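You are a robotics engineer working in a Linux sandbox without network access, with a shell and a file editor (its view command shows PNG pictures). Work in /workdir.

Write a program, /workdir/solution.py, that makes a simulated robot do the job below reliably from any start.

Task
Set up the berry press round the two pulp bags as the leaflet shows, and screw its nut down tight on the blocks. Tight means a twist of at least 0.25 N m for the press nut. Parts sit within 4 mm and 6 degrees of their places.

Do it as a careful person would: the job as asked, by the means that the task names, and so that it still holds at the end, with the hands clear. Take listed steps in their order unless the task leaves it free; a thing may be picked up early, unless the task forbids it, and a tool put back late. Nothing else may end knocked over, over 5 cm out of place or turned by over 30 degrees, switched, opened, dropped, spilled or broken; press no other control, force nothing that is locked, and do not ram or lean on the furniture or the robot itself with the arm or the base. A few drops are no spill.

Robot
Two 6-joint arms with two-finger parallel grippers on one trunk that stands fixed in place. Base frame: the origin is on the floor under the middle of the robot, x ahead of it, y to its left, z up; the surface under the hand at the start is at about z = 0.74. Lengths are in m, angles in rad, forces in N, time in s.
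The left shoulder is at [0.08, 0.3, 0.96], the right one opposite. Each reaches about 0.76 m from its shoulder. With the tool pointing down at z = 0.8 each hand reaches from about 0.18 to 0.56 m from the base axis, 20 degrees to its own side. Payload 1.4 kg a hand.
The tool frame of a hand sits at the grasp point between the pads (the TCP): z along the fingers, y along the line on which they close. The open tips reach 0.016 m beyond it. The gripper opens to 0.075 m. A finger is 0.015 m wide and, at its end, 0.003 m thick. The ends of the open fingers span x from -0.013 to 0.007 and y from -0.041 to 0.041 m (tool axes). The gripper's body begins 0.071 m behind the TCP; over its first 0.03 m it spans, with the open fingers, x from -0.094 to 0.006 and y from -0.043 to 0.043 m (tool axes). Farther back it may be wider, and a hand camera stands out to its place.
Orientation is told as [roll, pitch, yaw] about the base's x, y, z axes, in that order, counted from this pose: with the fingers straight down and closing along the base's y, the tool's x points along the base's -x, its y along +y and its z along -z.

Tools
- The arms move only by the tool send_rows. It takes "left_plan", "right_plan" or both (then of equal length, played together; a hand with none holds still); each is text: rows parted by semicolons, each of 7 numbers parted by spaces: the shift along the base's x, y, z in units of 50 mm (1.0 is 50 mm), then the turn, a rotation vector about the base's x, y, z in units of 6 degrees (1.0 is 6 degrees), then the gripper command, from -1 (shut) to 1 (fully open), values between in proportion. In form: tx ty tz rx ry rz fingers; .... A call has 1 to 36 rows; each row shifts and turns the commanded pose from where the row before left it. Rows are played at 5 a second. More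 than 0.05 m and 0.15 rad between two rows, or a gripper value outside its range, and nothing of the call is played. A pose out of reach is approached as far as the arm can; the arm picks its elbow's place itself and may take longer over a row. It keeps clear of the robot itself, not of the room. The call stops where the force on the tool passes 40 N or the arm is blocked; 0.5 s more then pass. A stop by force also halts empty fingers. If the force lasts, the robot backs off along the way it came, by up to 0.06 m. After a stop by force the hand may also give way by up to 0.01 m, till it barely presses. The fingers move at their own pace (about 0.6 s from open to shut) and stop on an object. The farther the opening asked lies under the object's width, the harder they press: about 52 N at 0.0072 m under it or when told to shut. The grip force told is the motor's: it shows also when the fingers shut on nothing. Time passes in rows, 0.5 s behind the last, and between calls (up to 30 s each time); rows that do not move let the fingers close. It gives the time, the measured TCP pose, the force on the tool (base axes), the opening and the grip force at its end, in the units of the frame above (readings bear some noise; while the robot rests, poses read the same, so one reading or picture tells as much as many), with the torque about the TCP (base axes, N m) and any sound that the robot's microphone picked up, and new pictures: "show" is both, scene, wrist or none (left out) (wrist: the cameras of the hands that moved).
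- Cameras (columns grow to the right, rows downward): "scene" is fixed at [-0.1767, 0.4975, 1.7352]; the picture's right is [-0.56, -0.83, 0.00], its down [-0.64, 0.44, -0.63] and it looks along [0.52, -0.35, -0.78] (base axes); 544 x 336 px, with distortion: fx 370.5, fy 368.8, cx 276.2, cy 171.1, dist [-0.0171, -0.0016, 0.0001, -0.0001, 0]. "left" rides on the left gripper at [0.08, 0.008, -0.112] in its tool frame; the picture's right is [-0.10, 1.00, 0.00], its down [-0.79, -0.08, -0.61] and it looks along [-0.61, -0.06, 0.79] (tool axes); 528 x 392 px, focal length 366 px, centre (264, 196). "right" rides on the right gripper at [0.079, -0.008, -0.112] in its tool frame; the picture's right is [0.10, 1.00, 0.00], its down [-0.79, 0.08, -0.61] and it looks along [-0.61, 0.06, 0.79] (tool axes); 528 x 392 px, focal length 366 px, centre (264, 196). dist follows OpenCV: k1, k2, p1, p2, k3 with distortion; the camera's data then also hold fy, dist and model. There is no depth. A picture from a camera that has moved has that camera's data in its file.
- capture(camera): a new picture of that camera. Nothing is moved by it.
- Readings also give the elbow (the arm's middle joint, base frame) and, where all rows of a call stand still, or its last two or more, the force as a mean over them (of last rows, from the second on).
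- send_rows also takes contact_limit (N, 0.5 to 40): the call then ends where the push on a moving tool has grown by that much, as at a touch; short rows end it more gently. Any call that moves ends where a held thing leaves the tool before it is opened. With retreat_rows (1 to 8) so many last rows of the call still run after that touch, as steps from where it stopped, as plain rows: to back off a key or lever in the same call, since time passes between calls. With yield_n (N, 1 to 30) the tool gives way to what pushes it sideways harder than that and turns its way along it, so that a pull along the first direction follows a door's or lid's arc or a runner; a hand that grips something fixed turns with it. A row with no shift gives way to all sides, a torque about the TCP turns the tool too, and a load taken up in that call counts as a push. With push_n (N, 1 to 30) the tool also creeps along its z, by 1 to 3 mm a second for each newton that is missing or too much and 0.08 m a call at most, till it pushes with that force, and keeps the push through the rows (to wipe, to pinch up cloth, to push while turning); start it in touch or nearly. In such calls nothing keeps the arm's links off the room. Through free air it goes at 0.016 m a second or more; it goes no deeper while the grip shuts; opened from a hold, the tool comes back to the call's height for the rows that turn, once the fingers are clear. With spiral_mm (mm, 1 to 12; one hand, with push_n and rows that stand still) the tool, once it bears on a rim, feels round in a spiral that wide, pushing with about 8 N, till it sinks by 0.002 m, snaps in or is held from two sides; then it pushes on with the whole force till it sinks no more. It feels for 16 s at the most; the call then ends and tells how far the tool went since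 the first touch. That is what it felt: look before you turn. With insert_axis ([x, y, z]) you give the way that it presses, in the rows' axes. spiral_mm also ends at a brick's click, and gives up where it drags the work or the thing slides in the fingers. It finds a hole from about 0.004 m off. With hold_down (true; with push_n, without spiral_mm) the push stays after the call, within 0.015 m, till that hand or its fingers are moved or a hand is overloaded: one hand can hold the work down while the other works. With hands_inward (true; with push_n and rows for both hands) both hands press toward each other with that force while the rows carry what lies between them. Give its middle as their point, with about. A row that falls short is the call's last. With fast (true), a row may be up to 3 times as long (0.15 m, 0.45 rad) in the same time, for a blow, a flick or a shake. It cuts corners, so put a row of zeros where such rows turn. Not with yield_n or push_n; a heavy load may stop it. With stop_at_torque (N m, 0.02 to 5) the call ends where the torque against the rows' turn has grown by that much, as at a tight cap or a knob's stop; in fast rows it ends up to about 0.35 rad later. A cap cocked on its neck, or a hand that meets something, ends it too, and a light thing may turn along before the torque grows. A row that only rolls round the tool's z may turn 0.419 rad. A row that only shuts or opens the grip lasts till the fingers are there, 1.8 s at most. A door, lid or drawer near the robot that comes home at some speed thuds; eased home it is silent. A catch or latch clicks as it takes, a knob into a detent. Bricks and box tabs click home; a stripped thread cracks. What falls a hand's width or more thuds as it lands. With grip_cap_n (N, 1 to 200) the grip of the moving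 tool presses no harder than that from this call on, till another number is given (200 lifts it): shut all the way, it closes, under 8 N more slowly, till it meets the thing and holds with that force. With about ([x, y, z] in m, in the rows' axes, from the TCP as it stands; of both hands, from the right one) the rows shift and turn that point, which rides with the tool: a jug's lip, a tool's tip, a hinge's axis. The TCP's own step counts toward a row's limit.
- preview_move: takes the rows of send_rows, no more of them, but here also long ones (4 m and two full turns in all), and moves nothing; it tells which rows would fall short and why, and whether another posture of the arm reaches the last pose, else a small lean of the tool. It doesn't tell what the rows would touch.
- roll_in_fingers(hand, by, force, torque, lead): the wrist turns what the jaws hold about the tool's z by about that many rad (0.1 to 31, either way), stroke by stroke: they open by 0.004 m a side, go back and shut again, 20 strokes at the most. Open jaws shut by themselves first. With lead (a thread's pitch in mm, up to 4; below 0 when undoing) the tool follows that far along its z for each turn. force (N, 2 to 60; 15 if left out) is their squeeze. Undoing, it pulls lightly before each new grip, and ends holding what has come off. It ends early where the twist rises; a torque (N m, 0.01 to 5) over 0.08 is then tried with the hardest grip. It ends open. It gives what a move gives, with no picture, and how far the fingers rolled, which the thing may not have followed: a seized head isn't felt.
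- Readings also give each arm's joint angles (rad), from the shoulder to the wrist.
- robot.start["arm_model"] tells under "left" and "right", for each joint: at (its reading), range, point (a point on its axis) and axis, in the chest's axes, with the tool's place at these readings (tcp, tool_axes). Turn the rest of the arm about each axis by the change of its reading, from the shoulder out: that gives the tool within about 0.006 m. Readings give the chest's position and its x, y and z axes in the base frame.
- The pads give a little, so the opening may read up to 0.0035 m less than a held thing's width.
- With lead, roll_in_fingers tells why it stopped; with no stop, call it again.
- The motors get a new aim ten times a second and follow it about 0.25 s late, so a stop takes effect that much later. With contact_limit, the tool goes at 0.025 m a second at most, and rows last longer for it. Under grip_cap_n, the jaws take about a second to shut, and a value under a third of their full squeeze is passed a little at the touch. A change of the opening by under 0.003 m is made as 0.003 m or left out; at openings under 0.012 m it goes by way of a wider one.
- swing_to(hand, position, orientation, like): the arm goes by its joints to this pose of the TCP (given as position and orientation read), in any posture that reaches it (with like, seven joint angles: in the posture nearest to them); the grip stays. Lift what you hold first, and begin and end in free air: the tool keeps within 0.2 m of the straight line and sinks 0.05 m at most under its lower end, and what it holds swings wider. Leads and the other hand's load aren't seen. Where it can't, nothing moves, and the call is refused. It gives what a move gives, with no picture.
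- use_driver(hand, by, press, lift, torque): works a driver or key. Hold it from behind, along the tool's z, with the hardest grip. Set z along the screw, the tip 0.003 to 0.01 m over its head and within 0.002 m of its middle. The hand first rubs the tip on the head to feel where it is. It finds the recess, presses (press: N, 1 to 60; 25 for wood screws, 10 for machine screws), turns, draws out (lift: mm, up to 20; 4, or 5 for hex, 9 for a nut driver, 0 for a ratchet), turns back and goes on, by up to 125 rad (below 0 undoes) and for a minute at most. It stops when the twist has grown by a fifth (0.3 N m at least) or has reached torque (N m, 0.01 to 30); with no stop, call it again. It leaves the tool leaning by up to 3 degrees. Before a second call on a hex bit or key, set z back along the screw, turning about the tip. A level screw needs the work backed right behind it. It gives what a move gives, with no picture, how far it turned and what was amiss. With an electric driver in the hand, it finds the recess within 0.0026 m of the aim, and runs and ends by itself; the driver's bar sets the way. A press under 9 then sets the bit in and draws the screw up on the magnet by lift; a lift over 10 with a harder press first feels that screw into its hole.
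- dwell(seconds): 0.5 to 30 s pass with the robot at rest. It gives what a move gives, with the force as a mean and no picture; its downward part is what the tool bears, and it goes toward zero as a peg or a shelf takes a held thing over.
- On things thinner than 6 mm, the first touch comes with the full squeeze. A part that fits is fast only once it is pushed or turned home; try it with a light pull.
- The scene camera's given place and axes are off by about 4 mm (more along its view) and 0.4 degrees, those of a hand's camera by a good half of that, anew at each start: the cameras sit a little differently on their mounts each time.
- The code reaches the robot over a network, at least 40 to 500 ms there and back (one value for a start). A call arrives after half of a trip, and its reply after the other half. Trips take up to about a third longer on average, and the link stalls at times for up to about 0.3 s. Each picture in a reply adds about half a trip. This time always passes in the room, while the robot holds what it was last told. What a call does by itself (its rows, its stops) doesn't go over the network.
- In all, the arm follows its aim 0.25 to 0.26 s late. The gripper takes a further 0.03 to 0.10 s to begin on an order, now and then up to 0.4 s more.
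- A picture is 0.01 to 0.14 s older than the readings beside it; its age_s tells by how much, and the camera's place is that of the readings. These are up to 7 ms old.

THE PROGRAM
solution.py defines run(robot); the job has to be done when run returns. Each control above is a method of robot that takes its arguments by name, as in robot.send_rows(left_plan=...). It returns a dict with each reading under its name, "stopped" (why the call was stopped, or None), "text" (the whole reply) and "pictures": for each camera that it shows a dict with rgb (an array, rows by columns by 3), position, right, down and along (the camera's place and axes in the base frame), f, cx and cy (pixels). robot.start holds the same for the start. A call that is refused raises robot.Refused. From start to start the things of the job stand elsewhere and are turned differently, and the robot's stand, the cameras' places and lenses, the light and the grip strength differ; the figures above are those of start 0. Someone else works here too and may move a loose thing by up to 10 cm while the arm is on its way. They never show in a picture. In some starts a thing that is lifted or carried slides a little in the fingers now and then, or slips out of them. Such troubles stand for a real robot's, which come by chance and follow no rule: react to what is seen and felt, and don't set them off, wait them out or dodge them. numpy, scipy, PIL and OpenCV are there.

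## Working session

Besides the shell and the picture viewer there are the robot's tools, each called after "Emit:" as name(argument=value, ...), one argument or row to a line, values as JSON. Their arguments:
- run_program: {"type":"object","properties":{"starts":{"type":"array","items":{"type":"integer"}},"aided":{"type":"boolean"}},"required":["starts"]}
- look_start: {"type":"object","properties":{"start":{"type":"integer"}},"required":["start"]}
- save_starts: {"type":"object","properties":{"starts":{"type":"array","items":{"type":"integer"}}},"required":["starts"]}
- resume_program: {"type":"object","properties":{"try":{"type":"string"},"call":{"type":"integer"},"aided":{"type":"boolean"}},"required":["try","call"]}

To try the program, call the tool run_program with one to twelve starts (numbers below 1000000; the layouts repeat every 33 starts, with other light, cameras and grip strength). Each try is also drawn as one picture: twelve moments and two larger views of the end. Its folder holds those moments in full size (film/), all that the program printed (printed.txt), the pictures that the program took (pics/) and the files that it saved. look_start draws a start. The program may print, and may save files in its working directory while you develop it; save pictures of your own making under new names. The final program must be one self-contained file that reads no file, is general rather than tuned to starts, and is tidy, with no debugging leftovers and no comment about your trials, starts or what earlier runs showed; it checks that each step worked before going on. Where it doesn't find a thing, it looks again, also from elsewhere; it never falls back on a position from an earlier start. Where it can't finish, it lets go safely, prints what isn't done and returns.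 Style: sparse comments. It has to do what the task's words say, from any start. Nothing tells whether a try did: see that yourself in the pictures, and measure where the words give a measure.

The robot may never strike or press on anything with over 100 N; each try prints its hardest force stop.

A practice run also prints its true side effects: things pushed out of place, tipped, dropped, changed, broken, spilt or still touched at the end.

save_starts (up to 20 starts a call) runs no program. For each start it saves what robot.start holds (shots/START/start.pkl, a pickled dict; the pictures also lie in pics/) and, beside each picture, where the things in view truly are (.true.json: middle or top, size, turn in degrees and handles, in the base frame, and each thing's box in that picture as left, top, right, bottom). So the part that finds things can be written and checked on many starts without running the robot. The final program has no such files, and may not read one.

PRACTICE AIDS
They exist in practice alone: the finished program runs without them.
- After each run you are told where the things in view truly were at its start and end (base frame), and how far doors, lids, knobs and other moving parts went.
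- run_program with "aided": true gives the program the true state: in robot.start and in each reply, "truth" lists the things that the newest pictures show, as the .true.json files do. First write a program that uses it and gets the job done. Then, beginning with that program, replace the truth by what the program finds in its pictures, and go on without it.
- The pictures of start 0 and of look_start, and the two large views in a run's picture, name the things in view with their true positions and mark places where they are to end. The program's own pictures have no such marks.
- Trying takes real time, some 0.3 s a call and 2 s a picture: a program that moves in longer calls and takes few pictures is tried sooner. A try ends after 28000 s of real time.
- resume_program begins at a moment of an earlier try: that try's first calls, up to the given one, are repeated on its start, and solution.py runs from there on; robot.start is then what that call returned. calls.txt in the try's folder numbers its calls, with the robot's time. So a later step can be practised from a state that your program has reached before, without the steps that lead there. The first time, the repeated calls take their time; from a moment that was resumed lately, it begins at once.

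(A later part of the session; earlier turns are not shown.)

```bash
cd /workdir && cat src/p90_plan.py
```

```text
# ---------------------------------------------------------------- planning

LIFT, BACK_OFF = 0.042 * UP, -0.042 * UP
TIP = np.array([0.002, 0, 0.014])
HAND = np.insert(np.vstack([SHAPES[name].verts for name in ("finger_a", "palm", "left_camera")]), 3, 1, 1).T
PICK_GAPS, RELEASE_GAP = (0.02, 0.011), 0.008
SLIDING_FRICTION, DRAG_FORCE = 0.7, 11
CRANK, CRANK_LIFT, TIP_LAG = np.array([0.044, 0, 0.016]), 0.028 * UP, 10 * DEG


def contacts(kind):
    """Where fingertips may hold a thing: place, height of the tips, closing direction, width (mm) and cost."""
    if kind == "bag":
        for y, z in itertools.product(range(-32, 33, 8), (34, 43)):
            outer = math.sqrt(62 ** 2 - max(abs(y) - 8, 0) ** 2)
            yield ((outer + 10) / 2, y, z), X, outer - 10, (y / 24) ** 2 + (z - 34) / 25
    elif kind == "half":
        for a in STAVES * DEG:
            out = turn(UP, a) @ X
            yield 70.5 * out + 80.5 * UP, out, 8.6, a * a
    elif kind == "staple":
        for y, z in itertools.product(range(-12, 13, 3), (27, 32)):
            yield (0, y, z), X, 33.6, (y / 7) ** 2 + (z - 27) / 10
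    elif kind == "board":
        for y, z in itertools.product(range(-30, 31, 10), (18, 23)):
            yield (34, y, z), X, 17.2, (y / 45) ** 2 + (z - 18) / 10
    elif kind == "block":
        for x, z in itertools.product(range(-45, 46, 9), (5, 11)):
            yield (x, 0, z), Y, 25.6, (x / 45) ** 2 + (z - 5) / 15
    elif kind == "nut":
        for a, z in itertools.product(range(-36, 37, 12), (10, 16)):
            yield (0, 0, z), turn(UP, a * DEG) @ Y, 33.8, (a / 50) ** 2 + (z - 10) / 15


def upright_grips(kind):
    """Tool poses that close on the contacts from above, at every tilt, with their widths and costs."""
    tip = SHAPES["finger_a"].cloud(MM)[0]
    tip = tip[tip[:, 2] > -0.006] * (1, 0, 1)
    tilts = np.arange(-84, 85, 4 if kind == "staple" else 7)
    for (point, closing, width, cost), tilt, sign in itertools.product(contacts(kind), tilts, (1, -1)):
        y, z = sign * closing, turn(closing, tilt * DEG) @ -UP
        R = np.c_[np.cross(y, z), y, z]
        pad = tip @ R.T
        pad = pad[pad[:, 2] - pad[:, 2].min() < SHAPES[kind].hi[2] - point[2] * MM]
        place = np.multiply(point, MM) - np.r_[(pad.min(0) + pad.max(0))[:2] / 2, pad[:, 2].min()]
        if (np.abs(pad + place - SHAPES[kind].centre) < SHAPES[kind].hi - SHAPES[kind].centre).all(1).sum() > 80:
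            yield pose(R, place), width * MM, cost + (tilt / 50) ** 2


def any_grips(kind):
    """Tool poses that pinch a thing between two facing surfaces, from any side, with their widths and costs."""
    shape, rng = SHAPES[kind], np.random.default_rng(0)
    P, N, _ = shape.cloud(shape.radius / 12)
    for i in rng.integers(len(P), size=6000):
        depth = (P[i] - P) @ N[i]
        facing = (N @ N[i] < -0.94) & (depth > 0.004) & (depth < WIDEST - 0.006) & (norm(P[i] - P - np.outer(depth, N[i])) < shape.radius / 16)
        if facing.any():
            width, x = depth[facing].max(), unit(np.cross(N[i], rng.normal(size=3)))
            z, middle = np.cross(x, N[i]), P[i] - N[i] * width / 2
            yield pose(np.c_[x, N[i], z], middle - rng.uniform(0.005, 0.011) * z), width, (norm(middle - shape.balance) / 0.04) ** 2


class Grips:
    """Those of some tool poses, in a thing's own frame, at which the hand is clear of the thing."""

    def __init__(self, kind, rows, shifts=(0,)):
        self.T, self.width, self.cost = map(np.array, zip(*rows))
        for shift, (name, side) in itertools.product(shifts, (("finger_a", 1), ("finger_b", -1), ("palm", 0), ("left_camera", 0))):
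            S = self.T @ pose(p=np.outer(self.width + RELEASE_GAP, side * Y / 2) + shift)
            free = SHAPES[kind].distance(apply(S, SHAPES[name].probes), 0.003).min(1) > 0.002
            self.T, self.width, self.cost = self.T[free], self.width[free], self.cost[free]


GRIPS = {kind: Grips(kind, upright_grips(kind)) for kind in WEIGHT}


def apart(shape, T, obstacles, far):
    """The least distance from a shape, at each of the poses T, to some (shape, pose) pairs."""
    least = np.full(len(T), far)
    for obstacle, S in obstacles:
        M = inv(S) @ T
        c = apply(M, shape.centre)
        near = norm(c - np.clip(c, obstacle.lo, obstacle.hi)) < shape.radius + least
        if near.any():
            least[near] = np.minimum(least[near], obstacle.distance(apply(M[near], shape.probes), least[near].max()).min(1))
    return least


class Site:
    """A place to put a thing: its pose there, which may follow the estimate, and the way in as shifts from that pose.

    The thing may be let go at an offset, from which it drops or tips into its resting pose.
    """

    def __init__(self, rest, entry, side=None, cost=0.0, offset=pose()):
        self.rest, self.entry, self.side, self.cost, self.offset = rest, np.array(entry), side, cost, offset

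    def where(self):
        return self.rest() @ self.offset


class Planner:
    def __init__(self, scene):
        self.scene, self.rng = scene, np.random.default_rng(0)
        self.shunned = {arm: [] for arm in scene.arms}

    def obstacles(self, skip=()):
        return [(t.shape, t.where()) for t in self.scene.things if t not in skip] + [SHELF]

    def room(self, shape, T, obstacles, far, floor=TABLE):
        """Like apart(), but also minds the table top and the walls along its far and right edges."""
        P = apply(T, shape.probes)
        (_, right), (back, _) = self.scene.table
        planes = np.min([P[..., 2] - floor, back - P[..., 0], P[..., 1] - right], 0).min(1)
        return np.minimum(planes, apart(shape, T, obstacles, far))

    def clearance(self, arm, q, opening, skip=(), far=0.015, others=(), load=None):
        """The free space round an arm and its load at each posture; `others` are further (shape, pose) pairs."""
        bodies = arm.bodies(q, opening)
        obstacles = self.obstacles([*skip, load]) + list(others)
        moving = bodies[:6] + ([(load.shape, bodies[2][1] @ load.T)] if load else [])
        least = np.full(len(q), far)
        for k, (shape, T) in enumerate(moving):
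            own = [] if k in (4, 5) else bodies[6:] if k == 2 else bodies[5:]
            least = np.minimum(least, self.room(shape, T, obstacles + own, far, TABLE - 0.003 * (k < 2)))
        # the robot keeps off its own body by where it reads the hand to be
        *_, wrist, tool = arm.forward(q)
        return np.min([least] + [apart(shape, wrist if k == 4 else tool, [SHELF], far) for k, (shape, _) in enumerate(bodies[:5])], 0)

    def other_arm(self, arm):
        return [body for a in self.scene.arms if a is not arm for body in a.bodies(a.q, a.opening)]

    def route(self, arm, goal, start=None):
        """The corners of a short clear joint path, or None."""
        start = arm.q if start is None else start
        opening = arm.opening if arm.load else max(arm.opening, arm.asked)
        free = lambda q: self.clearance(arm, q, opening, (), 0.025, self.other_arm(arm), arm.load)
        ends = np.minimum(free(np.array([start, goal])) * 0.6, 0.012) - 0.001
        over = lambda q, pull: [[]] + [[arm.raised(q, rise, pull, 0.5)] for rise in (0.025, 0.05, 0.08, 0.12, 0.17, 0.23)]
        ways = [a + b for pull in (0, 0.07) for a, b in itertools.product(over(start, pull), over(goal, pull))]
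        plain = len(ways)
        for _ in range(150):
            via = [arm.raised(start + (goal - start) * t, self.rng.uniform(0, 0.22), self.rng.uniform(-0.04, 0.16), 0.6)
                   for t in (0, self.rng.uniform(0.2, 0.8), 1)]
            via = np.clip(via + self.rng.normal(0, 0.06, (3, 6)), arm.limits[:, 0] + 0.04, arm.limits[:, 1] - 0.04)
            ways.append(list(via[self.rng.random(3) < 0.7]))
        ways = [np.array([start, *way, goal]) for way in ways]
        lengths = [norm(np.diff(way, axis=0) * (0.5, 0.5, 0.35, 0.2, 0.15, 0.08)) for way in ways]
        heights = [arm.forward(way)[3][:, 2, 3].mean() * bool(arm.load) for way in ways]
        order = np.argsort([length.sum() + 2 * heights[k] + 0.1 * (k >= plain) for k, length in enumerate(lengths)])
        for margin in (0.02, 0.008):
            for k in order:
                along = np.r_[0, np.cumsum(lengths[k] + 1e-9)]
                for step in (0.045, 0.009):
                    at = np.arange(step / 2, along[-1], step)
                    q = np.array([np.interp(at, along, column) for column in ways[k].T]).T
                    needed = np.minimum(np.minimum(ends[0] + 0.15 * at, ends[1] + 0.15 * (along[-1] - at)), margin)
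                    if len(q) and (free(q) < needed).any():
                        break
                else:
                    return ways[k][1:]
        return None

    def reach_cost(self, arm, at, shifts=(LIFT,)):
        """How hard it is to reach tool poses and to shift them, and those postures. Poses that went wrong cost more."""
        q = arm.reach(np.array([shifted(at, d) for d in (0, *shifts)]))
        slack = arm.slack(q).min(0)
        cost = np.where(slack > 0.04, np.maximum(1 - slack / 0.35, 0) ** 2, np.inf)
        for T in self.shunned[arm]:
            difference = (at - T)[..., :3, :] * [[4, 4, 4, 30], [4, 4, 4, 30], [4, 4, 4, 8]]
            cost += 2 * np.exp(-(difference ** 2).sum((-1, -2)))
        return cost, q

    def tightness(self, arm, postures, opening, skip=()):
        """The cost of the least clearance in each column of postures."""
        least = np.full(postures.shape[1], 0.015)
        for q in postures:
            live = least > 0.003
            if live.any():
                least[live] = np.minimum(least[live], self.clearance(arm, q[live], np.broadcast_to(opening, len(q))[live], skip))
        return np.where(least > 0.003, 2.5 * (1 - least / 0.015) ** 2 + 6 * np.maximum(1 - least / 0.007, 0) ** 2, np.inf)

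    def hold_costs(self, arm, thing, tools, width, shifts=(LIFT,), gaps=PICK_GAPS):
        """The cost of holding a thing at tool poses that are reached by some shifts, for each gap beside the fingers."""
        reach, q = self.reach_cost(arm, tools, shifts)
        q = np.concatenate([q, [q[0] + share * (q[1] - q[0]) for share in (0.25, 0.5)]])
        costs = np.full((len(gaps), len(tools)), np.inf)
        for k, spare in enumerate(gaps):
            ok = reach + k < costs.min(0)
            costs[k, ok] = reach[ok] + k + self.tightness(arm, q[:, ok], np.minimum(width[ok] + spare, WIDEST), [thing])
        return costs

    def grip_cost(self, arm, thing, site=None, at=None, among=slice(None)):
        """The cost of each grip for putting a thing at a site, or else for picking it up (were it `at` another pose)."""
        grips = GRIPS[thing.kind]
        tools = (site.where() if site else thing.where() if at is None else at) @ grips.T
        cost, way = np.full(len(tools), np.inf), (site.entry, [RELEASE_GAP]) if site else ()
        cost[among] = self.hold_costs(arm, thing, tools[among], grips.width[among], *way).min(0)
        return cost + (site.cost if site else np.where(np.abs(tools[:, 2, 1]) < 0.27, grips.cost, np.inf))

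    def landing(self, arm, sites):
        """The best of some sites for an arm's load as it now sits in the fingers."""
        if not sites:
            return None
        tools = np.array([site.where() for site in sites]) @ inv(arm.load.T)
        way = norm(gap(arm.hand(), tools) * np.repeat([3, 0.3], 3)) + [site.cost for site in sites]
        costs = {k: way[k] + self.hold_costs(arm, arm.load, tools[k:k + 1], np.array([arm.opening]), sites[k].entry, [RELEASE_GAP]).min()
                 for k in np.argsort(self.reach_cost(arm, tools)[0] + way)[:40]}
        best = min(costs, key=costs.get)
        return sites[best] if np.isfinite(costs[best]) else None

    def on_table(self, shape, T):
        (near, right), (back, left) = self.scene.table + [[0.015], [-0.015]]
        P = apply(T, shape.probes[::4])[..., :2]
        return ((P.min(-2) > (near, right)) & (P.max(-2) < (back, left))).all(-1)

    def spots(self, thing):
        """Free places on the table where a thing could be put down for a new grip."""
        x, y, yaw = self.rng.uniform((0.24, -0.45, 0), (0.52, 0.45, 2 * math.pi), (1500, 3)).T
        rests = rests_of(thing.kind)
        own = max(rests, key=lambda rest: rest[2, :3] @ thing.where()[2, :3])
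        T = flat(x, y, TABLE, yaw) @ np.array([rests[0], own] * (len(x) // 2))
        T = T[self.on_table(thing.shape, T)]
        T = T[apart(thing.shape, T, self.obstacles([thing]), 0.016) > 0.015][:500]
        return [Site(lambda S=S: S, [LIFT]) for S in T]

    def choose(self, things, sites, stands=()):
        """The next move toward one of the sites: arm, thing, grip and site, which may be a stop on the way."""
        arms = self.scene.arms
        picks = {(arm, t): self.grip_cost(arm, t) for arm in arms for t in things}
        puts = {(arm, s): self.grip_cost(arm, things[0], s) for arm in arms for s in sites}
        moves = [(picks[arm, t] + puts[arm, s], arm, t, s) for arm in arms for t in things for s in sites]
        cost, arm, thing, site = min(moves, key=lambda move: move[0].min())
        best = cost.min(), (arm, thing, int(cost.argmin()), site)
        onward = {arm: np.min([puts[arm, s] for s in sites], 0) + GRIPS[thing.kind].cost for arm in arms}
        if best[0] > min(c.min() for c in onward.values()) + 3:
            for t in things:
                for spots in (stands, self.spots(t)):
                    stop = self.stopover(t, spots, {a: picks[a, t] for a in arms}, onward)
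                    best = min(best, stop, key=lambda option: option[0])
                    if np.isfinite(stop[0]):
                        break
        return best[1] if np.isfinite(best[0]) else None

    def stopover(self, thing, spots, inward, onward):
        """The cheapest spot where a grip that can take the thing now gives way to one that can put it in its place."""
        grips, poses, stages = GRIPS[thing.kind], np.array([s.where() for s in spots]), []
        if not spots:
            return np.inf, None
        usable = np.any([(row @ grips.T @ HAND).min(1) > TABLE for row in np.unique(poses[:, 2].round(4), axis=0)], 0)
        for costs in (inward, onward):
            stage = {}
            for arm, cost in costs.items():
                among = np.argsort(np.where(usable, cost, np.inf))[:min(np.isfinite(cost[usable]).sum(), 20000 // len(spots))]
                if len(among):
                    stage[arm] = among, cost[among] + self.reach_cost(arm, poses[:, None] @ grips.T[among])[0]
            if not stage:
                return np.inf, None
            stages.append(stage)
        way = 2 * norm(apply(poses, thing.shape.centre) - thing.middle()) + 1.5
        rough = way + sum(np.min([cost.min(1) for _, cost in stage.values()], 0) for stage in stages)
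        best = np.inf, None
        for k in np.argsort(rough)[:30]:
            if rough[k] >= best[0] - 0.3:
                break
            first = {a: inward[a] + self.grip_cost(a, thing, spots[k], None, among) for a, (among, _) in stages[0].items()}
            second = [onward[a] - grips.cost + self.grip_cost(a, thing, None, poses[k], among) for a, (among, _) in stages[1].items()]
            arm = min(first, key=lambda a: first[a].min())
            total = first[arm].min() + np.min(second) + way[k]
            if total < best[0]:
                best = total, (arm, thing, int(first[arm].argmin()), spots[k])
        return best

    def vantages(self, arm, point, others=()):
        """Postures from which an arm's camera sees a point past the shut fingers, the easiest first."""
        heading = azimuth(point - arm.foot)
        swing, dip, roll, distance = (a.ravel() for a in np.meshgrid(range(-60, 61, 15), range(25, 70, 14), (-40, 0, 40), (0.24, 0.3, 0.36)))
        sight = turn(UP, heading + swing * DEG) @ turn(Y, dip * DEG) @ np.c_[Y, UP, X] @ turn(UP, roll * DEG)
        q = arm.reach(pose(sight @ turn(X, -14 * DEG), point - distance[:, None] * sight[..., 2]) @ inv(arm.camera))
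        q, distance = q[arm.slack(q) > 0.12], distance[arm.slack(q) > 0.12]
        ok = self.clearance(arm, q, np.zeros(len(q)), (), 0.036, self.other_arm(arm) + list(others)) > 0.035
        return q[ok][np.argsort(8 * distance[ok] + 0.3 * norm(q[ok] - arm.q))]

    def watching(self, arm, thing, busy=None):
        """The posture from which an arm's camera sees most of a thing's edges; the other arm will be in posture `busy`."""
        other, best = next(a for a in self.scene.arms if a is not arm), (10, None)
        busy = other.q if busy is None else busy
        postures = self.vantages(arm, apply(thing.where(busy), thing.shape.centre), other.bodies(busy, other.opening))[:90]
        for q in postures[::max(len(postures) // 15, 1)]:
            shot = Shot(arm, arm.view, self.scene.arms)
            shot.stance = {arm: (q, 0.0), other: (busy, other.opening)}
            edge = self.scene.render(shot).edges(self.scene.things.index(thing), 3.0)
            best = max(best, (len(edge["points"]) if edge else 0, q), key=lambda option: option[0])
        return best[1]

    def pokes(self, arm, points, swings=(-25, 0, 25), pitches=range(0, 81, 8), rolls=range(-90, 91, 45)):
        """Tool poses that put the shut fingertips on some points, for a range of hand attitudes (points by attitudes)."""
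        swing, pitch, roll = (a.ravel() * DEG for a in np.meshgrid(swings, pitches, rolls))
        R = turn(UP, azimuth(points.mean(0) - arm.foot) + swing) @ turn(Y, -pitch) @ turn(UP, roll) @ DOWN
        return pose(R, points[:, None] - R @ TIP)

    def stroke(self, nut, hard, last=None):
        """A clockwise push on a handle of the nut: arm, hand attitude, and the azimuths to start, touch and end at.

        A hard push is a short one, made with the side of the fingers so that they can't ride under the handle.
        """
        best = np.inf, None
        for arm, half_turn, behind in itertools.product(self.scene.arms, (0, math.pi), np.array([28, 36, 44]) * DEG):
            heading = azimuth(nut.T[:3, 3] - arm.foot)
            handle = heading + 55 * DEG + (yaw_of(nut.T) + half_turn - heading - 55 * DEG) % (2 * math.pi)
            end = handle - 30 * DEG if hard else heading + 45 * DEG
            if not hard and handle > heading + 235 * DEG:
                continue
            points = apply(flat(*nut.T[:3, 3], np.linspace(handle + behind, end, 6)), CRANK)
            tools = self.pokes(arm, points, range(-45, 46, 15) if hard else (0,), range(30, 73, 6), (0,))
            cost, q = self.reach_cost(arm, tools)
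            cost = cost.max(0) + 3 * (tools[0, :, 2, 0] - 0.67) ** 2 + 2 * behind + (last not in (None, arm))
            cost += 12 * hard * (1 + tools[0, :, :3, 0] @ turn(UP, handle) @ -X / norm(tools[0, :, :2, 0]))
            ok = np.isfinite(cost)
            cost[ok] += 0.3 * self.tightness(arm, np.array([q[0, 0], (2 * q[0, 0] + q[1, 0]) / 3])[:, ok], 0.0)
            ok = np.isfinite(cost)
            cost[ok] += 0.3 * self.tightness(arm, q[0][:, ok], 0.0, [nut])
            if cost.min() < best[0]:
                best = cost.min(), (arm, tools[0, cost.argmin(), :3, :3], handle + behind, handle + TIP_LAG, end)
        return best[1]

    def righting(self, thing):
        """For a thing that has tumbled: arm, grip, width, and a pose over the table from which it tips more upright."""
        shape, count, best = thing.shape, 20000, (np.inf, None)
        grips = Grips(thing.kind, any_grips(thing.kind), (0, BACK_OFF / 3, BACK_OFF))
        ups, height, outcome = tipping(thing.kind)
        outcome = np.where(outcome < upset(thing.kind, thing.T[2, :3]) - 20 * DEG, 4 * outcome + 40 * height, np.inf)
        attitudes = pose(Rotation.from_quat(self.rng.normal(size=(count, 4))).as_matrix(),
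                         self.rng.uniform((0.28, -0.45, TABLE + 0.04), (0.6, 0.45, TABLE + 0.04), (count, 3)))
        for arm in self.scene.arms:
            costs = lambda tools, width, gaps: self.hold_costs(arm, thing, tools, width, [tools[:, :3, :3] @ BACK_OFF, LIFT], gaps).min(0)
            taking = grips.cost + costs(thing.T @ grips.T, grips.width, PICK_GAPS)
            tools = attitudes[np.isfinite(self.reach_cost(arm, attitudes)[0])]
            lowest = (tools[:, 2, :3] @ HAND[:3]).min(1)
            for k in np.argsort(taking)[:min(np.isfinite(taking).sum(), 120)]:
                T = tools @ inv(grips.T[k])
                up = ups.query(T[:, 2, :3])[1]
                lower = apply(T, shape.balance)[:, 2] - height[up] - TABLE - 0.004
                fall = np.maximum(lower - lowest - 0.03, 0)
                T = shifted(T, np.outer(fall - lower, UP))
                cost = taking[k] + outcome[up] + np.where(fall < 0.03, 120 * fall, np.inf) + 2 * tools[:, 2, 1] ** 2
                near = np.argsort(cost)[:60]
                near = near[(cost[near] < best[0] - 0.3) & self.on_table(shape, T[near])]
                near = near[apart(shape, T[near], self.obstacles([thing]), 0.041) > 0.04][:15]
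                if len(near):
                    cost = cost[near] + costs(T[near] @ grips.T[k], np.full(len(near), grips.width[k]), [RELEASE_GAP])
                    best = min(best, (cost.min(), (arm, grips.T[k], grips.width[k], T[near[cost.argmin()]])), key=lambda option: option[0])
        return best[1]

    def touches(self, thing):
        """Where a fingertip can push a thing's side or draw its top along without tipping it: points, normals, directions."""
        T = thing.where()
        P, N, _ = thing.shape.cloud(0.006)
        P, N, middle = apply(T, P), N @ T[:3, :3].T, apply(T, thing.shape.balance)
        base = cv2.convexHull(np.float32(P[P[:, 2] < P[:, 2].min() + 0.002, :2]))
        top = P[(N[:, 2] > 0.9) & (P[:, 2] > P[:, 2].max() - 0.002)]
        for way in turn(UP, np.arange(0, 360, 15) * DEG) @ X if len(top) else ():
            point = top[np.argmin((top - middle) @ way + 3 * np.abs(np.cross(top - middle, way)[:, 2]))] + 0.004 * way
            pressure = 0.8 * point + 0.2 * middle + SLIDING_FRICTION * (point[2] - TABLE) * way
            if cv2.pointPolygonTest(base, tuple(pressure[:2]), True) > 0:
                yield point, UP, way
        sides = np.flatnonzero((np.abs(N[:, 2]) < 0.2) & (np.abs(P[:, 2] - TABLE - 0.02) < 0.004))
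        for k, slant in itertools.product(self.rng.permutation(sides)[:40], (-20, 0, 20)):
            if cv2.pointPolygonTest(base, tuple((P[k] + 0.012 * N[k])[:2]), False) < 0:
                yield P[k], N[k], turn(UP, slant * DEG) @ unit(N[k] * (-1, -1, 0))

    def slides(self, thing):
        """The clear poses that a thing takes as a fingertip moves it over the table, each with its touch and travel."""
        point, normal, way = map(np.array, zip(*self.touches(thing)))
        shape, obstacles, step = thing.shape, self.obstacles([thing]), 0.01
        T, live = np.repeat(thing.where()[None], len(point), 0), np.full(len(point), True)
        least = min(apart(shape, T[:1], obstacles, 0.02)[0] - 0.002, 0.012)
        span = np.where(normal[:, 2] > 0.9, 1, 0.55 * shape.radius)[:, None] ** 2
        for n in range(1, 21):
            middle = apply(T, shape.balance)
            lever = (point + (n - 1) * step * way - middle) * (1, 1, 0)
            shift = step * unit(span * way + lever * (lever * way).sum(1, keepdims=True))
            spin = np.cross(lever, shift) / span
            share = step / norm(shift + np.cross(spin, lever))[:, None]
            R = rot(spin * share) @ T[:, :3, :3]
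            T = pose(R, middle + shift * share - R @ shape.balance)
            facing = (R @ thing.where()[:3, :3].T @ normal[..., None])[..., 0]
            live &= ((facing[:, 2] > 0.9) | ((facing * shift).sum(1) < -0.75 * step)) & self.on_table(shape, T)
            live[live] = apart(shape, T[live], obstacles, 0.02) > least
            yield from ((T[k], point[k], normal[k], n * step * way[k]) for k in np.flatnonzero(live) if n % 2 == 0)

    def shove(self, thing):
        """How to bring a thing within reach: arm, first tool pose, its shift, whether it is on top, and the outcome."""
        slides, grips, arms = list(self.slides(thing)), GRIPS[thing.kind], self.scene.arms
        T = np.array([thing.where()] + [slide[0] for slide in slides])
        tools = T[:, None] @ grips.T[np.argsort(grips.cost * self.rng.random(len(grips.T)))[:80]]
        reach = np.min([self.reach_cost(arm, tools)[0] for arm in arms], 0)
        far = np.min([norm(apply(T, thing.shape.centre)[:, :2] - arm.foot[:2]) for arm in arms], 0)
        remote = 5 * np.minimum(np.sort(reach)[:, :20], 2).mean(1) + 10 * np.maximum(far - 0.5, 0)
        rough = remote[1:] + [6 * norm(slide[3]) for slide in slides] - 40 * apart(thing.shape, T[1:], self.obstacles([thing]), 0.04)
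        best = np.inf, None
        for k in np.argsort(rough)[:150]:
            (end, point, normal, shift), options = slides[k], []
            if rough[k] > best[0] - 1.5:
                break
            on_top = normal[2] > 0.9
            for arm in arms:
                first = point + 0.016 * normal * (not on_top)
                tools = self.pokes(arm, np.linspace(first, point + shift, 6), pitches=range(8, 65, 8))
                cost, q = self.reach_cost(arm, tools)
                cost = cost.max(0) + 0.5 * (1 + tools[0, :, 2, 2]) + 50 * (point[2] - TABLE) * on_top
                pressed = q[0] + arm.give(q[0], TIP, min(0.4 * DRAG_FORCE, 90 * (point[2] - TABLE - 0.005)) * on_top)
                for postures, skip in ((q[:, 0], [thing] * int(on_top)), (np.concatenate([pressed, q[1, -1:]]), [thing])):
                    ok = rough[k] + cost < best[0]
                    cost[ok] += self.tightness(arm, postures[:, ok], 0.0, skip)
                options.append((rough[k] + cost.min(), (arm, tools[0, cost.argmin()], point + shift - first, on_top, end)))
            cost, plan = min(options, key=lambda option: option[0])
            if cost < best[0]:
                grip = min(self.grip_cost(arm, thing, at=end).min() for arm in arms)
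                cost += 0.5 * min(grip, 12 if remote[k + 1] < remote[0] - 0.3 else np.inf)
                best = min(best, (cost, plan), key=lambda option: option[0])
        return best[1]
```

```bash
cd /workdir && cat src/p91_goals.py; sed -n 1,200p src/p92_job.py
```

```text
# ---------------------------------------------------------------- what the leaflet shows

# kind: height over the table, and the way in as (outward, upward) shifts, all in mm
PLACES = dict(
    bag=(45, [(12, 45), (3, 10)]),
    half=(39.8, [(12, 40), (3, 9)]),
    staple=(95.3, [(0, 40), (0, 28)]),
    board=(107, [(4, 48), (0.8, 34)]),
    block=(143, [(6, 28), (1, 7)]),
    nut=(181, [(0, 35), (0, 18)]),
)
HALF_ROUND = ("bag", "half", "board")
PITCH = 2 * MM


def place_of(scene, kind, side):
    """Where a part belongs. Half-round parts lie on either side of the rib, the others toward its two ends."""
    offset = dict(staple=SOCKET[1], block=24).get(kind, 0)
    T = scene.things[0].T @ flat(side * offset * MM, 0, PLACES[kind][0] * MM, side * math.pi / 2)
    halves = [half for half in scene.of("half") if half.side]
    if kind == "staple" and len(halves) == 2:
        a, b = (apply(inv(T) @ half.T, SOCKET * (1, -side * half.side, 1) * MM) for half in halves)
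        T = T @ flat(*(a + b)[:2] / 2, 0, 0.25 * math.atan((b - a)[1] / (b - a)[0]))
    return T


def yaws_of(kind):
    return np.arange(0, 360, 360 if kind in HALF_ROUND else 15 if kind == "nut" else 180) * DEG


def misfit(scene, thing, side):
    """How far a part is from a place, as a share of what is allowed."""
    T, centre = place_of(scene, thing.kind, side), pose(p=thing.shape.centre)
    if thing.kind == "nut":
        x, y, z = apply(inv(T), thing.where()[:3, 3])
        return max(math.hypot(x, y) / (4 * MM), z / (4 * MM), lean_of(thing.where()) / (6 * DEG))
    error = gap(T @ flat(0, 0, 0, yaws_of(thing.kind)) @ centre, thing.where() @ centre)
    return np.maximum(norm(error[:, :3]) / (4 * MM), norm(error[:, 3:]) / (6 * DEG)).min()


def free_sides(scene, kind):
    return [side for side in (1, -1)[:PARTS[kind]] if all(t.side != side for t in scene.of(kind))]


def sites_of(scene, kind, side):
    """The ways to let a part go at its place: a staple may slide home, also aslant, and a block may tip flat."""
    out = side * scene.things[0].T[:3, 1 if kind in HALF_ROUND else 0]
    entry = np.array([(a * out + b * UP) * MM for a, b in PLACES[kind][1]])
    variants = [(pose(), entry, 0.0)]
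    if kind == "staple":
        variants, mouth = [], pose(p=0.02 * UP)
        for h, slant in itertools.product((6, 11, 16), (0, -11, 11)):
            offset = mouth @ pose(turn(Y, slant * DEG)) @ inv(mouth) @ pose(p=h * MM * UP)
            along = place_of(scene, kind, side)[:3, :3] @ offset[:3, 2]
            variants.append((offset, np.outer(entry[:, 2] - h * MM, along), (h - 6) / 6 + abs(slant) / 8))
    elif kind == "block":
        edge = pose(p=side * SHAPES[kind].hi[1] * Y)
        variants += [(edge @ pose(turn(X, -side * a * DEG)) @ inv(edge), entry, 1 + a / 10) for a in (14, 27)]
    return [Site(lambda Z=Z: place_of(scene, kind, side) @ Z, way, side, cost, inv(Z) @ offset @ Z)
            for offset, way, cost in variants for Z in flat(0, 0, 0, yaws_of(kind))]


def stands_of(scene, kind):
    """Where a staple can be stood for a new grip: in the near sockets, or in an empty seat of its holder."""
    if kind != "staple":
        return []
    stands = [Site(s.rest, s.entry, offset=s.offset) for s in sites_of(scene, kind, -1)[:2]]
    for holder, x, yaw in itertools.product(scene.of("holder"), SEATS, yaws_of(kind)):
        stands.append(Site(lambda h=holder, T=flat(x * MM, 0, 4 * MM, yaw): h.T @ T, [0.035 * UP, 0.023 * UP], offset=pose(p=0.005 * UP)))
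    return [s for s in stands if all(t.holder or norm(t.T[:3, 3] - s.rest()[:3, 3]) > 0.02 for t in scene.of(kind))]


# ---------------------------------------------------------------- the job

# postures of the left arm, high over the table, from which the two cameras between them see all of it
TOUR = np.array([[0.2, -0.08, 1.71, 1.36, 1.75, 0.61], [-0.17, 0.09, 1.49, 1.37, 0.98, 1.44],
                 [-0.14, -0.21, 1.59, 1.32, 1.48, 1.72], [-0.46, 0.39, 0.99, 1.32, 1.54, 1.77],
                 [-0.42, 0.23, 1.27, 1.36, 1.72, 0.57], [-0.47, -0.11, 1.82, 1.31, 1.31, -1.43]])
PARTS = dict(leaflet=1, bag=2, half=2, holder=1, board=2, block=2, nut=1, staple=2)
GRIP_FORCE = dict(bag=30, half=45, staple=25, board=30, block=30, nut=40)
FIRST_LIMIT = dict(bag=0.8, half=0.7, staple=0.75, board=0.7, block=0.6, nut=0.8)
FRESH_GRIP = spread(1, (1.5, 1, 1.5))
SLIDE = spread((2, 0.3, 2), (0.5, 3, 0.5))
LET_GO = spread((2, 2, 1.2), (1.2, 1.2, 3))
JOSTLED = spread((0.7, 0.7, 0.1), (0.1, 0.1, 0.7))
TOUCH, TIGHTENING_FORCE = 24, 14.5


class Job:
    def __init__(self, robot):
        self.driver = Driver(robot)
        self.arms = self.driver.arms
        self.scene = Scene(self.arms)
        self.planner = Planner(self.scene)
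        self.hints = {kind: [] for kind in PARTS}
        self.cranking, self.tight = None, False

    def other(self, arm):
        return self.arms[arm is self.arms[0]]

    # ------------------------------------------------------------ moving

    def follow(self, arm, corners, pace, look=False, origin=None, **options):
        reply = self.driver.play({arm: self.driver.paced(arm, corners, pace, origin)}, 3, look=look, **options)
        if arm.load and arm.opening < 0.003:
            self.lose(arm.load, f"slipped from the {arm.side} hand")
        if reply["halted"]:
            raise Setback(f"the {arm.side} arm was stopped")
        return reply["shots"]

    def travel(self, arm, goal, look=False):
        for attempt in range(3):
            corners = self.planner.route(arm, goal)
            if corners is not None:
                return self.follow(arm, corners, 0.022 if arm.load else 0.03, look)
            if attempt < 2:
                self.rise(arm)
            if attempt == 0 and np.abs(goal - arm.own(TOUR[0])).max() > 0.1:
                self.park(self.other(arm))
        raise Setback(f"the {arm.side} arm has no clear way")

    def park(self, arm):
        if np.abs(arm.q - arm.own(TOUR[0])).max() > 0.1:
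            self.travel(arm, arm.own(TOUR[0]))

    def slide(self, arm, T, pace=0.01, look=False, **options):
        """Moves the hand in a straight line to its true pose T."""
        q = arm.reach(between(arm.hand(), T, 5))[1:]
        if arm.slack(q).min() < -0.06:
            raise Setback(f"the {arm.side} arm can't reach")
        return self.follow(arm, q, pace, look, **options)

    def rise(self, arm, height=LIFT[2], look=False):
        return self.follow(arm, [arm.raised(arm.q, h) for h in np.linspace(0, height, 5)[1:]], 0.01, look)

    def settle(self, arm, T, within=0.0015):
        for tries in range(4):
            error = gap(arm.hand(), T)
            if tries > 1 and norm(error[:3]) > 0.007:
                raise Setback(f"the {arm.side} hand is blocked")
            if tries == 3 or norm(error[:3]) + 0.04 * norm(error[3:]) < within:
                break
            self.slide(arm, T, 0.005)

    # ------------------------------------------------------------ looking

    def see(self, shots):
        """Takes pictures into the estimate, and returns each thing's best fit."""
        fits = [self.scene.observe(shot) for shot in shots]
        return {t: max((f[t] for f in fits), key=lambda fit: (fit.good, fit.count), default=Fit()) for t in self.scene.things}

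    def mind(self, arm, shots):
        """Follows the load. That it has slid in the fingers is believed only if it makes for a clearly better fit."""
        scene, thing, tries = self.scene, arm.load, []
        before, about = scene.state(), carried(thing.T[:3, 3])
        for doubt, handicap in ((0.02, 0), (1, 0.04), (16, 0.1)):
            scene.restore(before)
            scene.loosen(thing, doubt * about @ SLIDE @ about.T)
            fit = self.see(shots)[thing]
            tries.append((fit.edges - handicap, fit, scene.state()))
            if fit.count < 15 or fit.good and fit.edges > (0.5 if doubt >= 1 else 0.72):
                break
        _, fit, state = max(tries, key=lambda tried: tried[0])
        scene.restore(state)
        if not fit.good and fit.count >= 40:
            raise Setback(f"the {thing.kind} has shifted in the {arm.side} hand")

    def lose(self, thing, why):
        self.forget(thing)
        raise Setback(f"the {thing.kind} {why}")

    def forget(self, thing):
        self.hints[thing.kind] = [thing.where()]
        if thing.holder:
            thing.holder.load = None
        self.scene.things.remove(thing)
        if thing.kind == "holder":
            self.scene.things = [t for t in self.scene.things if t.kind != "staple" or norm(t.middle() - thing.middle()) > 0.05]

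    def watch(self, arm, thing, busy=None):
        q = self.planner.watching(arm, thing, busy)
        arm.asked = 0
        return [] if q is None else self.travel(arm, q, True)

    def tour(self, jitter):
        shots = []
        for arm in self.arms:
            arm.asked = 0
            if self.scene.table is not None:
                self.park(arm)
        for q in TOUR + jitter * self.planner.rng.uniform(-1, 1, TOUR.shape) * (0.1, 0, 0, 0.1, 0.25, 0.25):
            paths = {arm: self.driver.paced(arm, [arm.own(q)], 0.035) for arm in self.arms}
            shots += self.driver.play(paths, 3, look=True)["shots"]
        return shots

    def missing(self):
        return [kind for kind, count in PARTS.items() for _ in range(count - len(self.scene.of(kind)))]

    def survey(self):
        """Looks the table over, drops the things that are no longer where they were, and finds all that is missing."""
        scene, shots = self.scene, []
        for attempt in range(3):
            fresh, first = self.tour(attempt > 0), scene.table is None
            shots = fresh + shots[:12]
            if first:
                find_press(scene, shots)
                if not scene.things:
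                    continue
            else:
                for thing in scene.things[1:]:
                    scene.loosen(thing, JOSTLED)
                fits = [scene.observe(shot) for shot in fresh]
                for thing in scene.things[1:]:
                    if thing in scene.things and sum(int(f[thing].bad) - int(f[thing].good) for f in fits) > 0:
                        self.forget(thing)
            hull = Hull(scene, shots)
            scene.table = hull.table() if first else scene.table
            for thing in scene.things:
                hull.clear(thing.shape, thing.T)
            found = [self.find(shots, hull, kind) for kind in self.missing()]
            if first:
                recalibrate(scene, shots)
            elif any(found):
                self.see(shots)
            count_staves(scene, shots)
            if not self.missing() or attempt and self.missing() == ["leaflet"]:
                return
        raise Setback("not found: " + ", ".join(self.missing() if scene.things else ["press"]))

    def find(self, shots, hull, kind):
        scene, hints = self.scene, list(self.hints[kind])
        if kind == "staple":
            hints += [holder.T @ pose(p=(x * MM, 0, 4 * MM)) for holder in scene.of("holder") for x in SEATS]
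        if kind in PLACES and self.hints[kind]:
            hints += [place_of(scene, kind, side) for side in free_sides(scene, kind)]
        loaded = kind == "holder" and not scene.of("staple")
        thing = find_part(scene, shots, hull, "loaded_holder" if loaded else kind, hints)
        if thing:
            thing.kind, thing.shape = kind, SHAPES[kind]
        return thing

    # ------------------------------------------------------------ handling

    def approach(self, arm, thing, target, above=LIFT):
        """Brings the hand over a tool pose that goes with a thing, and makes sure that nothing there has been moved."""
        self.park(self.other(arm))
        self.scene.loosen(thing, spread((3, 3, 0), (0, 0, 2)))
        fits = self.see(self.travel(arm, arm.reach(shifted(target(), above)), True))
        if not fits[thing].good and not fits[thing].bad:
            fits[thing] = self.see(self.watch(self.other(arm), thing, arm.reach(target())))[thing]
        for near, fit in fits.items():
            loose = near.kind in GRIPS and not near.side and norm(near.middle() - thing.middle()) < 0.15
            if not fit.good if near is thing else loose and fit.gone:
                self.lose(near, "is not where it was")
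        self.settle(arm, shifted(target(), above), 0.003)

    def pick(self, arm, thing, grip, width, above=LIFT):
        target = lambda: thing.T @ grip
        costs = self.planner.hold_costs(arm, thing, target()[None], width[None], [above])
        arm.asked = min(width + PICK_GAPS[costs.argmin()], WIDEST)
        self.approach(arm, thing, target, above)
        shots = self.slide(arm, target(), 0.007, True, contact_limit=TOUCH)
        if norm(gap(arm.hand(), target())[:3]) > 0.008:
            raise Setback(f"the {arm.side} hand can't get down to the {thing.kind}")
        if self.see(shots)[thing].gone:
            self.lose(thing, "is not where it was")
        self.settle(arm, target(), 0.002)
        self.driver.jaws(arm, 0, 6, grip_cap_n=GRIP_FORCE[thing.kind])
        if abs(arm.opening - width) > 0.008 or arm.opening < 0.003:
            self.driver.jaws(arm, width + PICK_GAPS[-1], 4)
```

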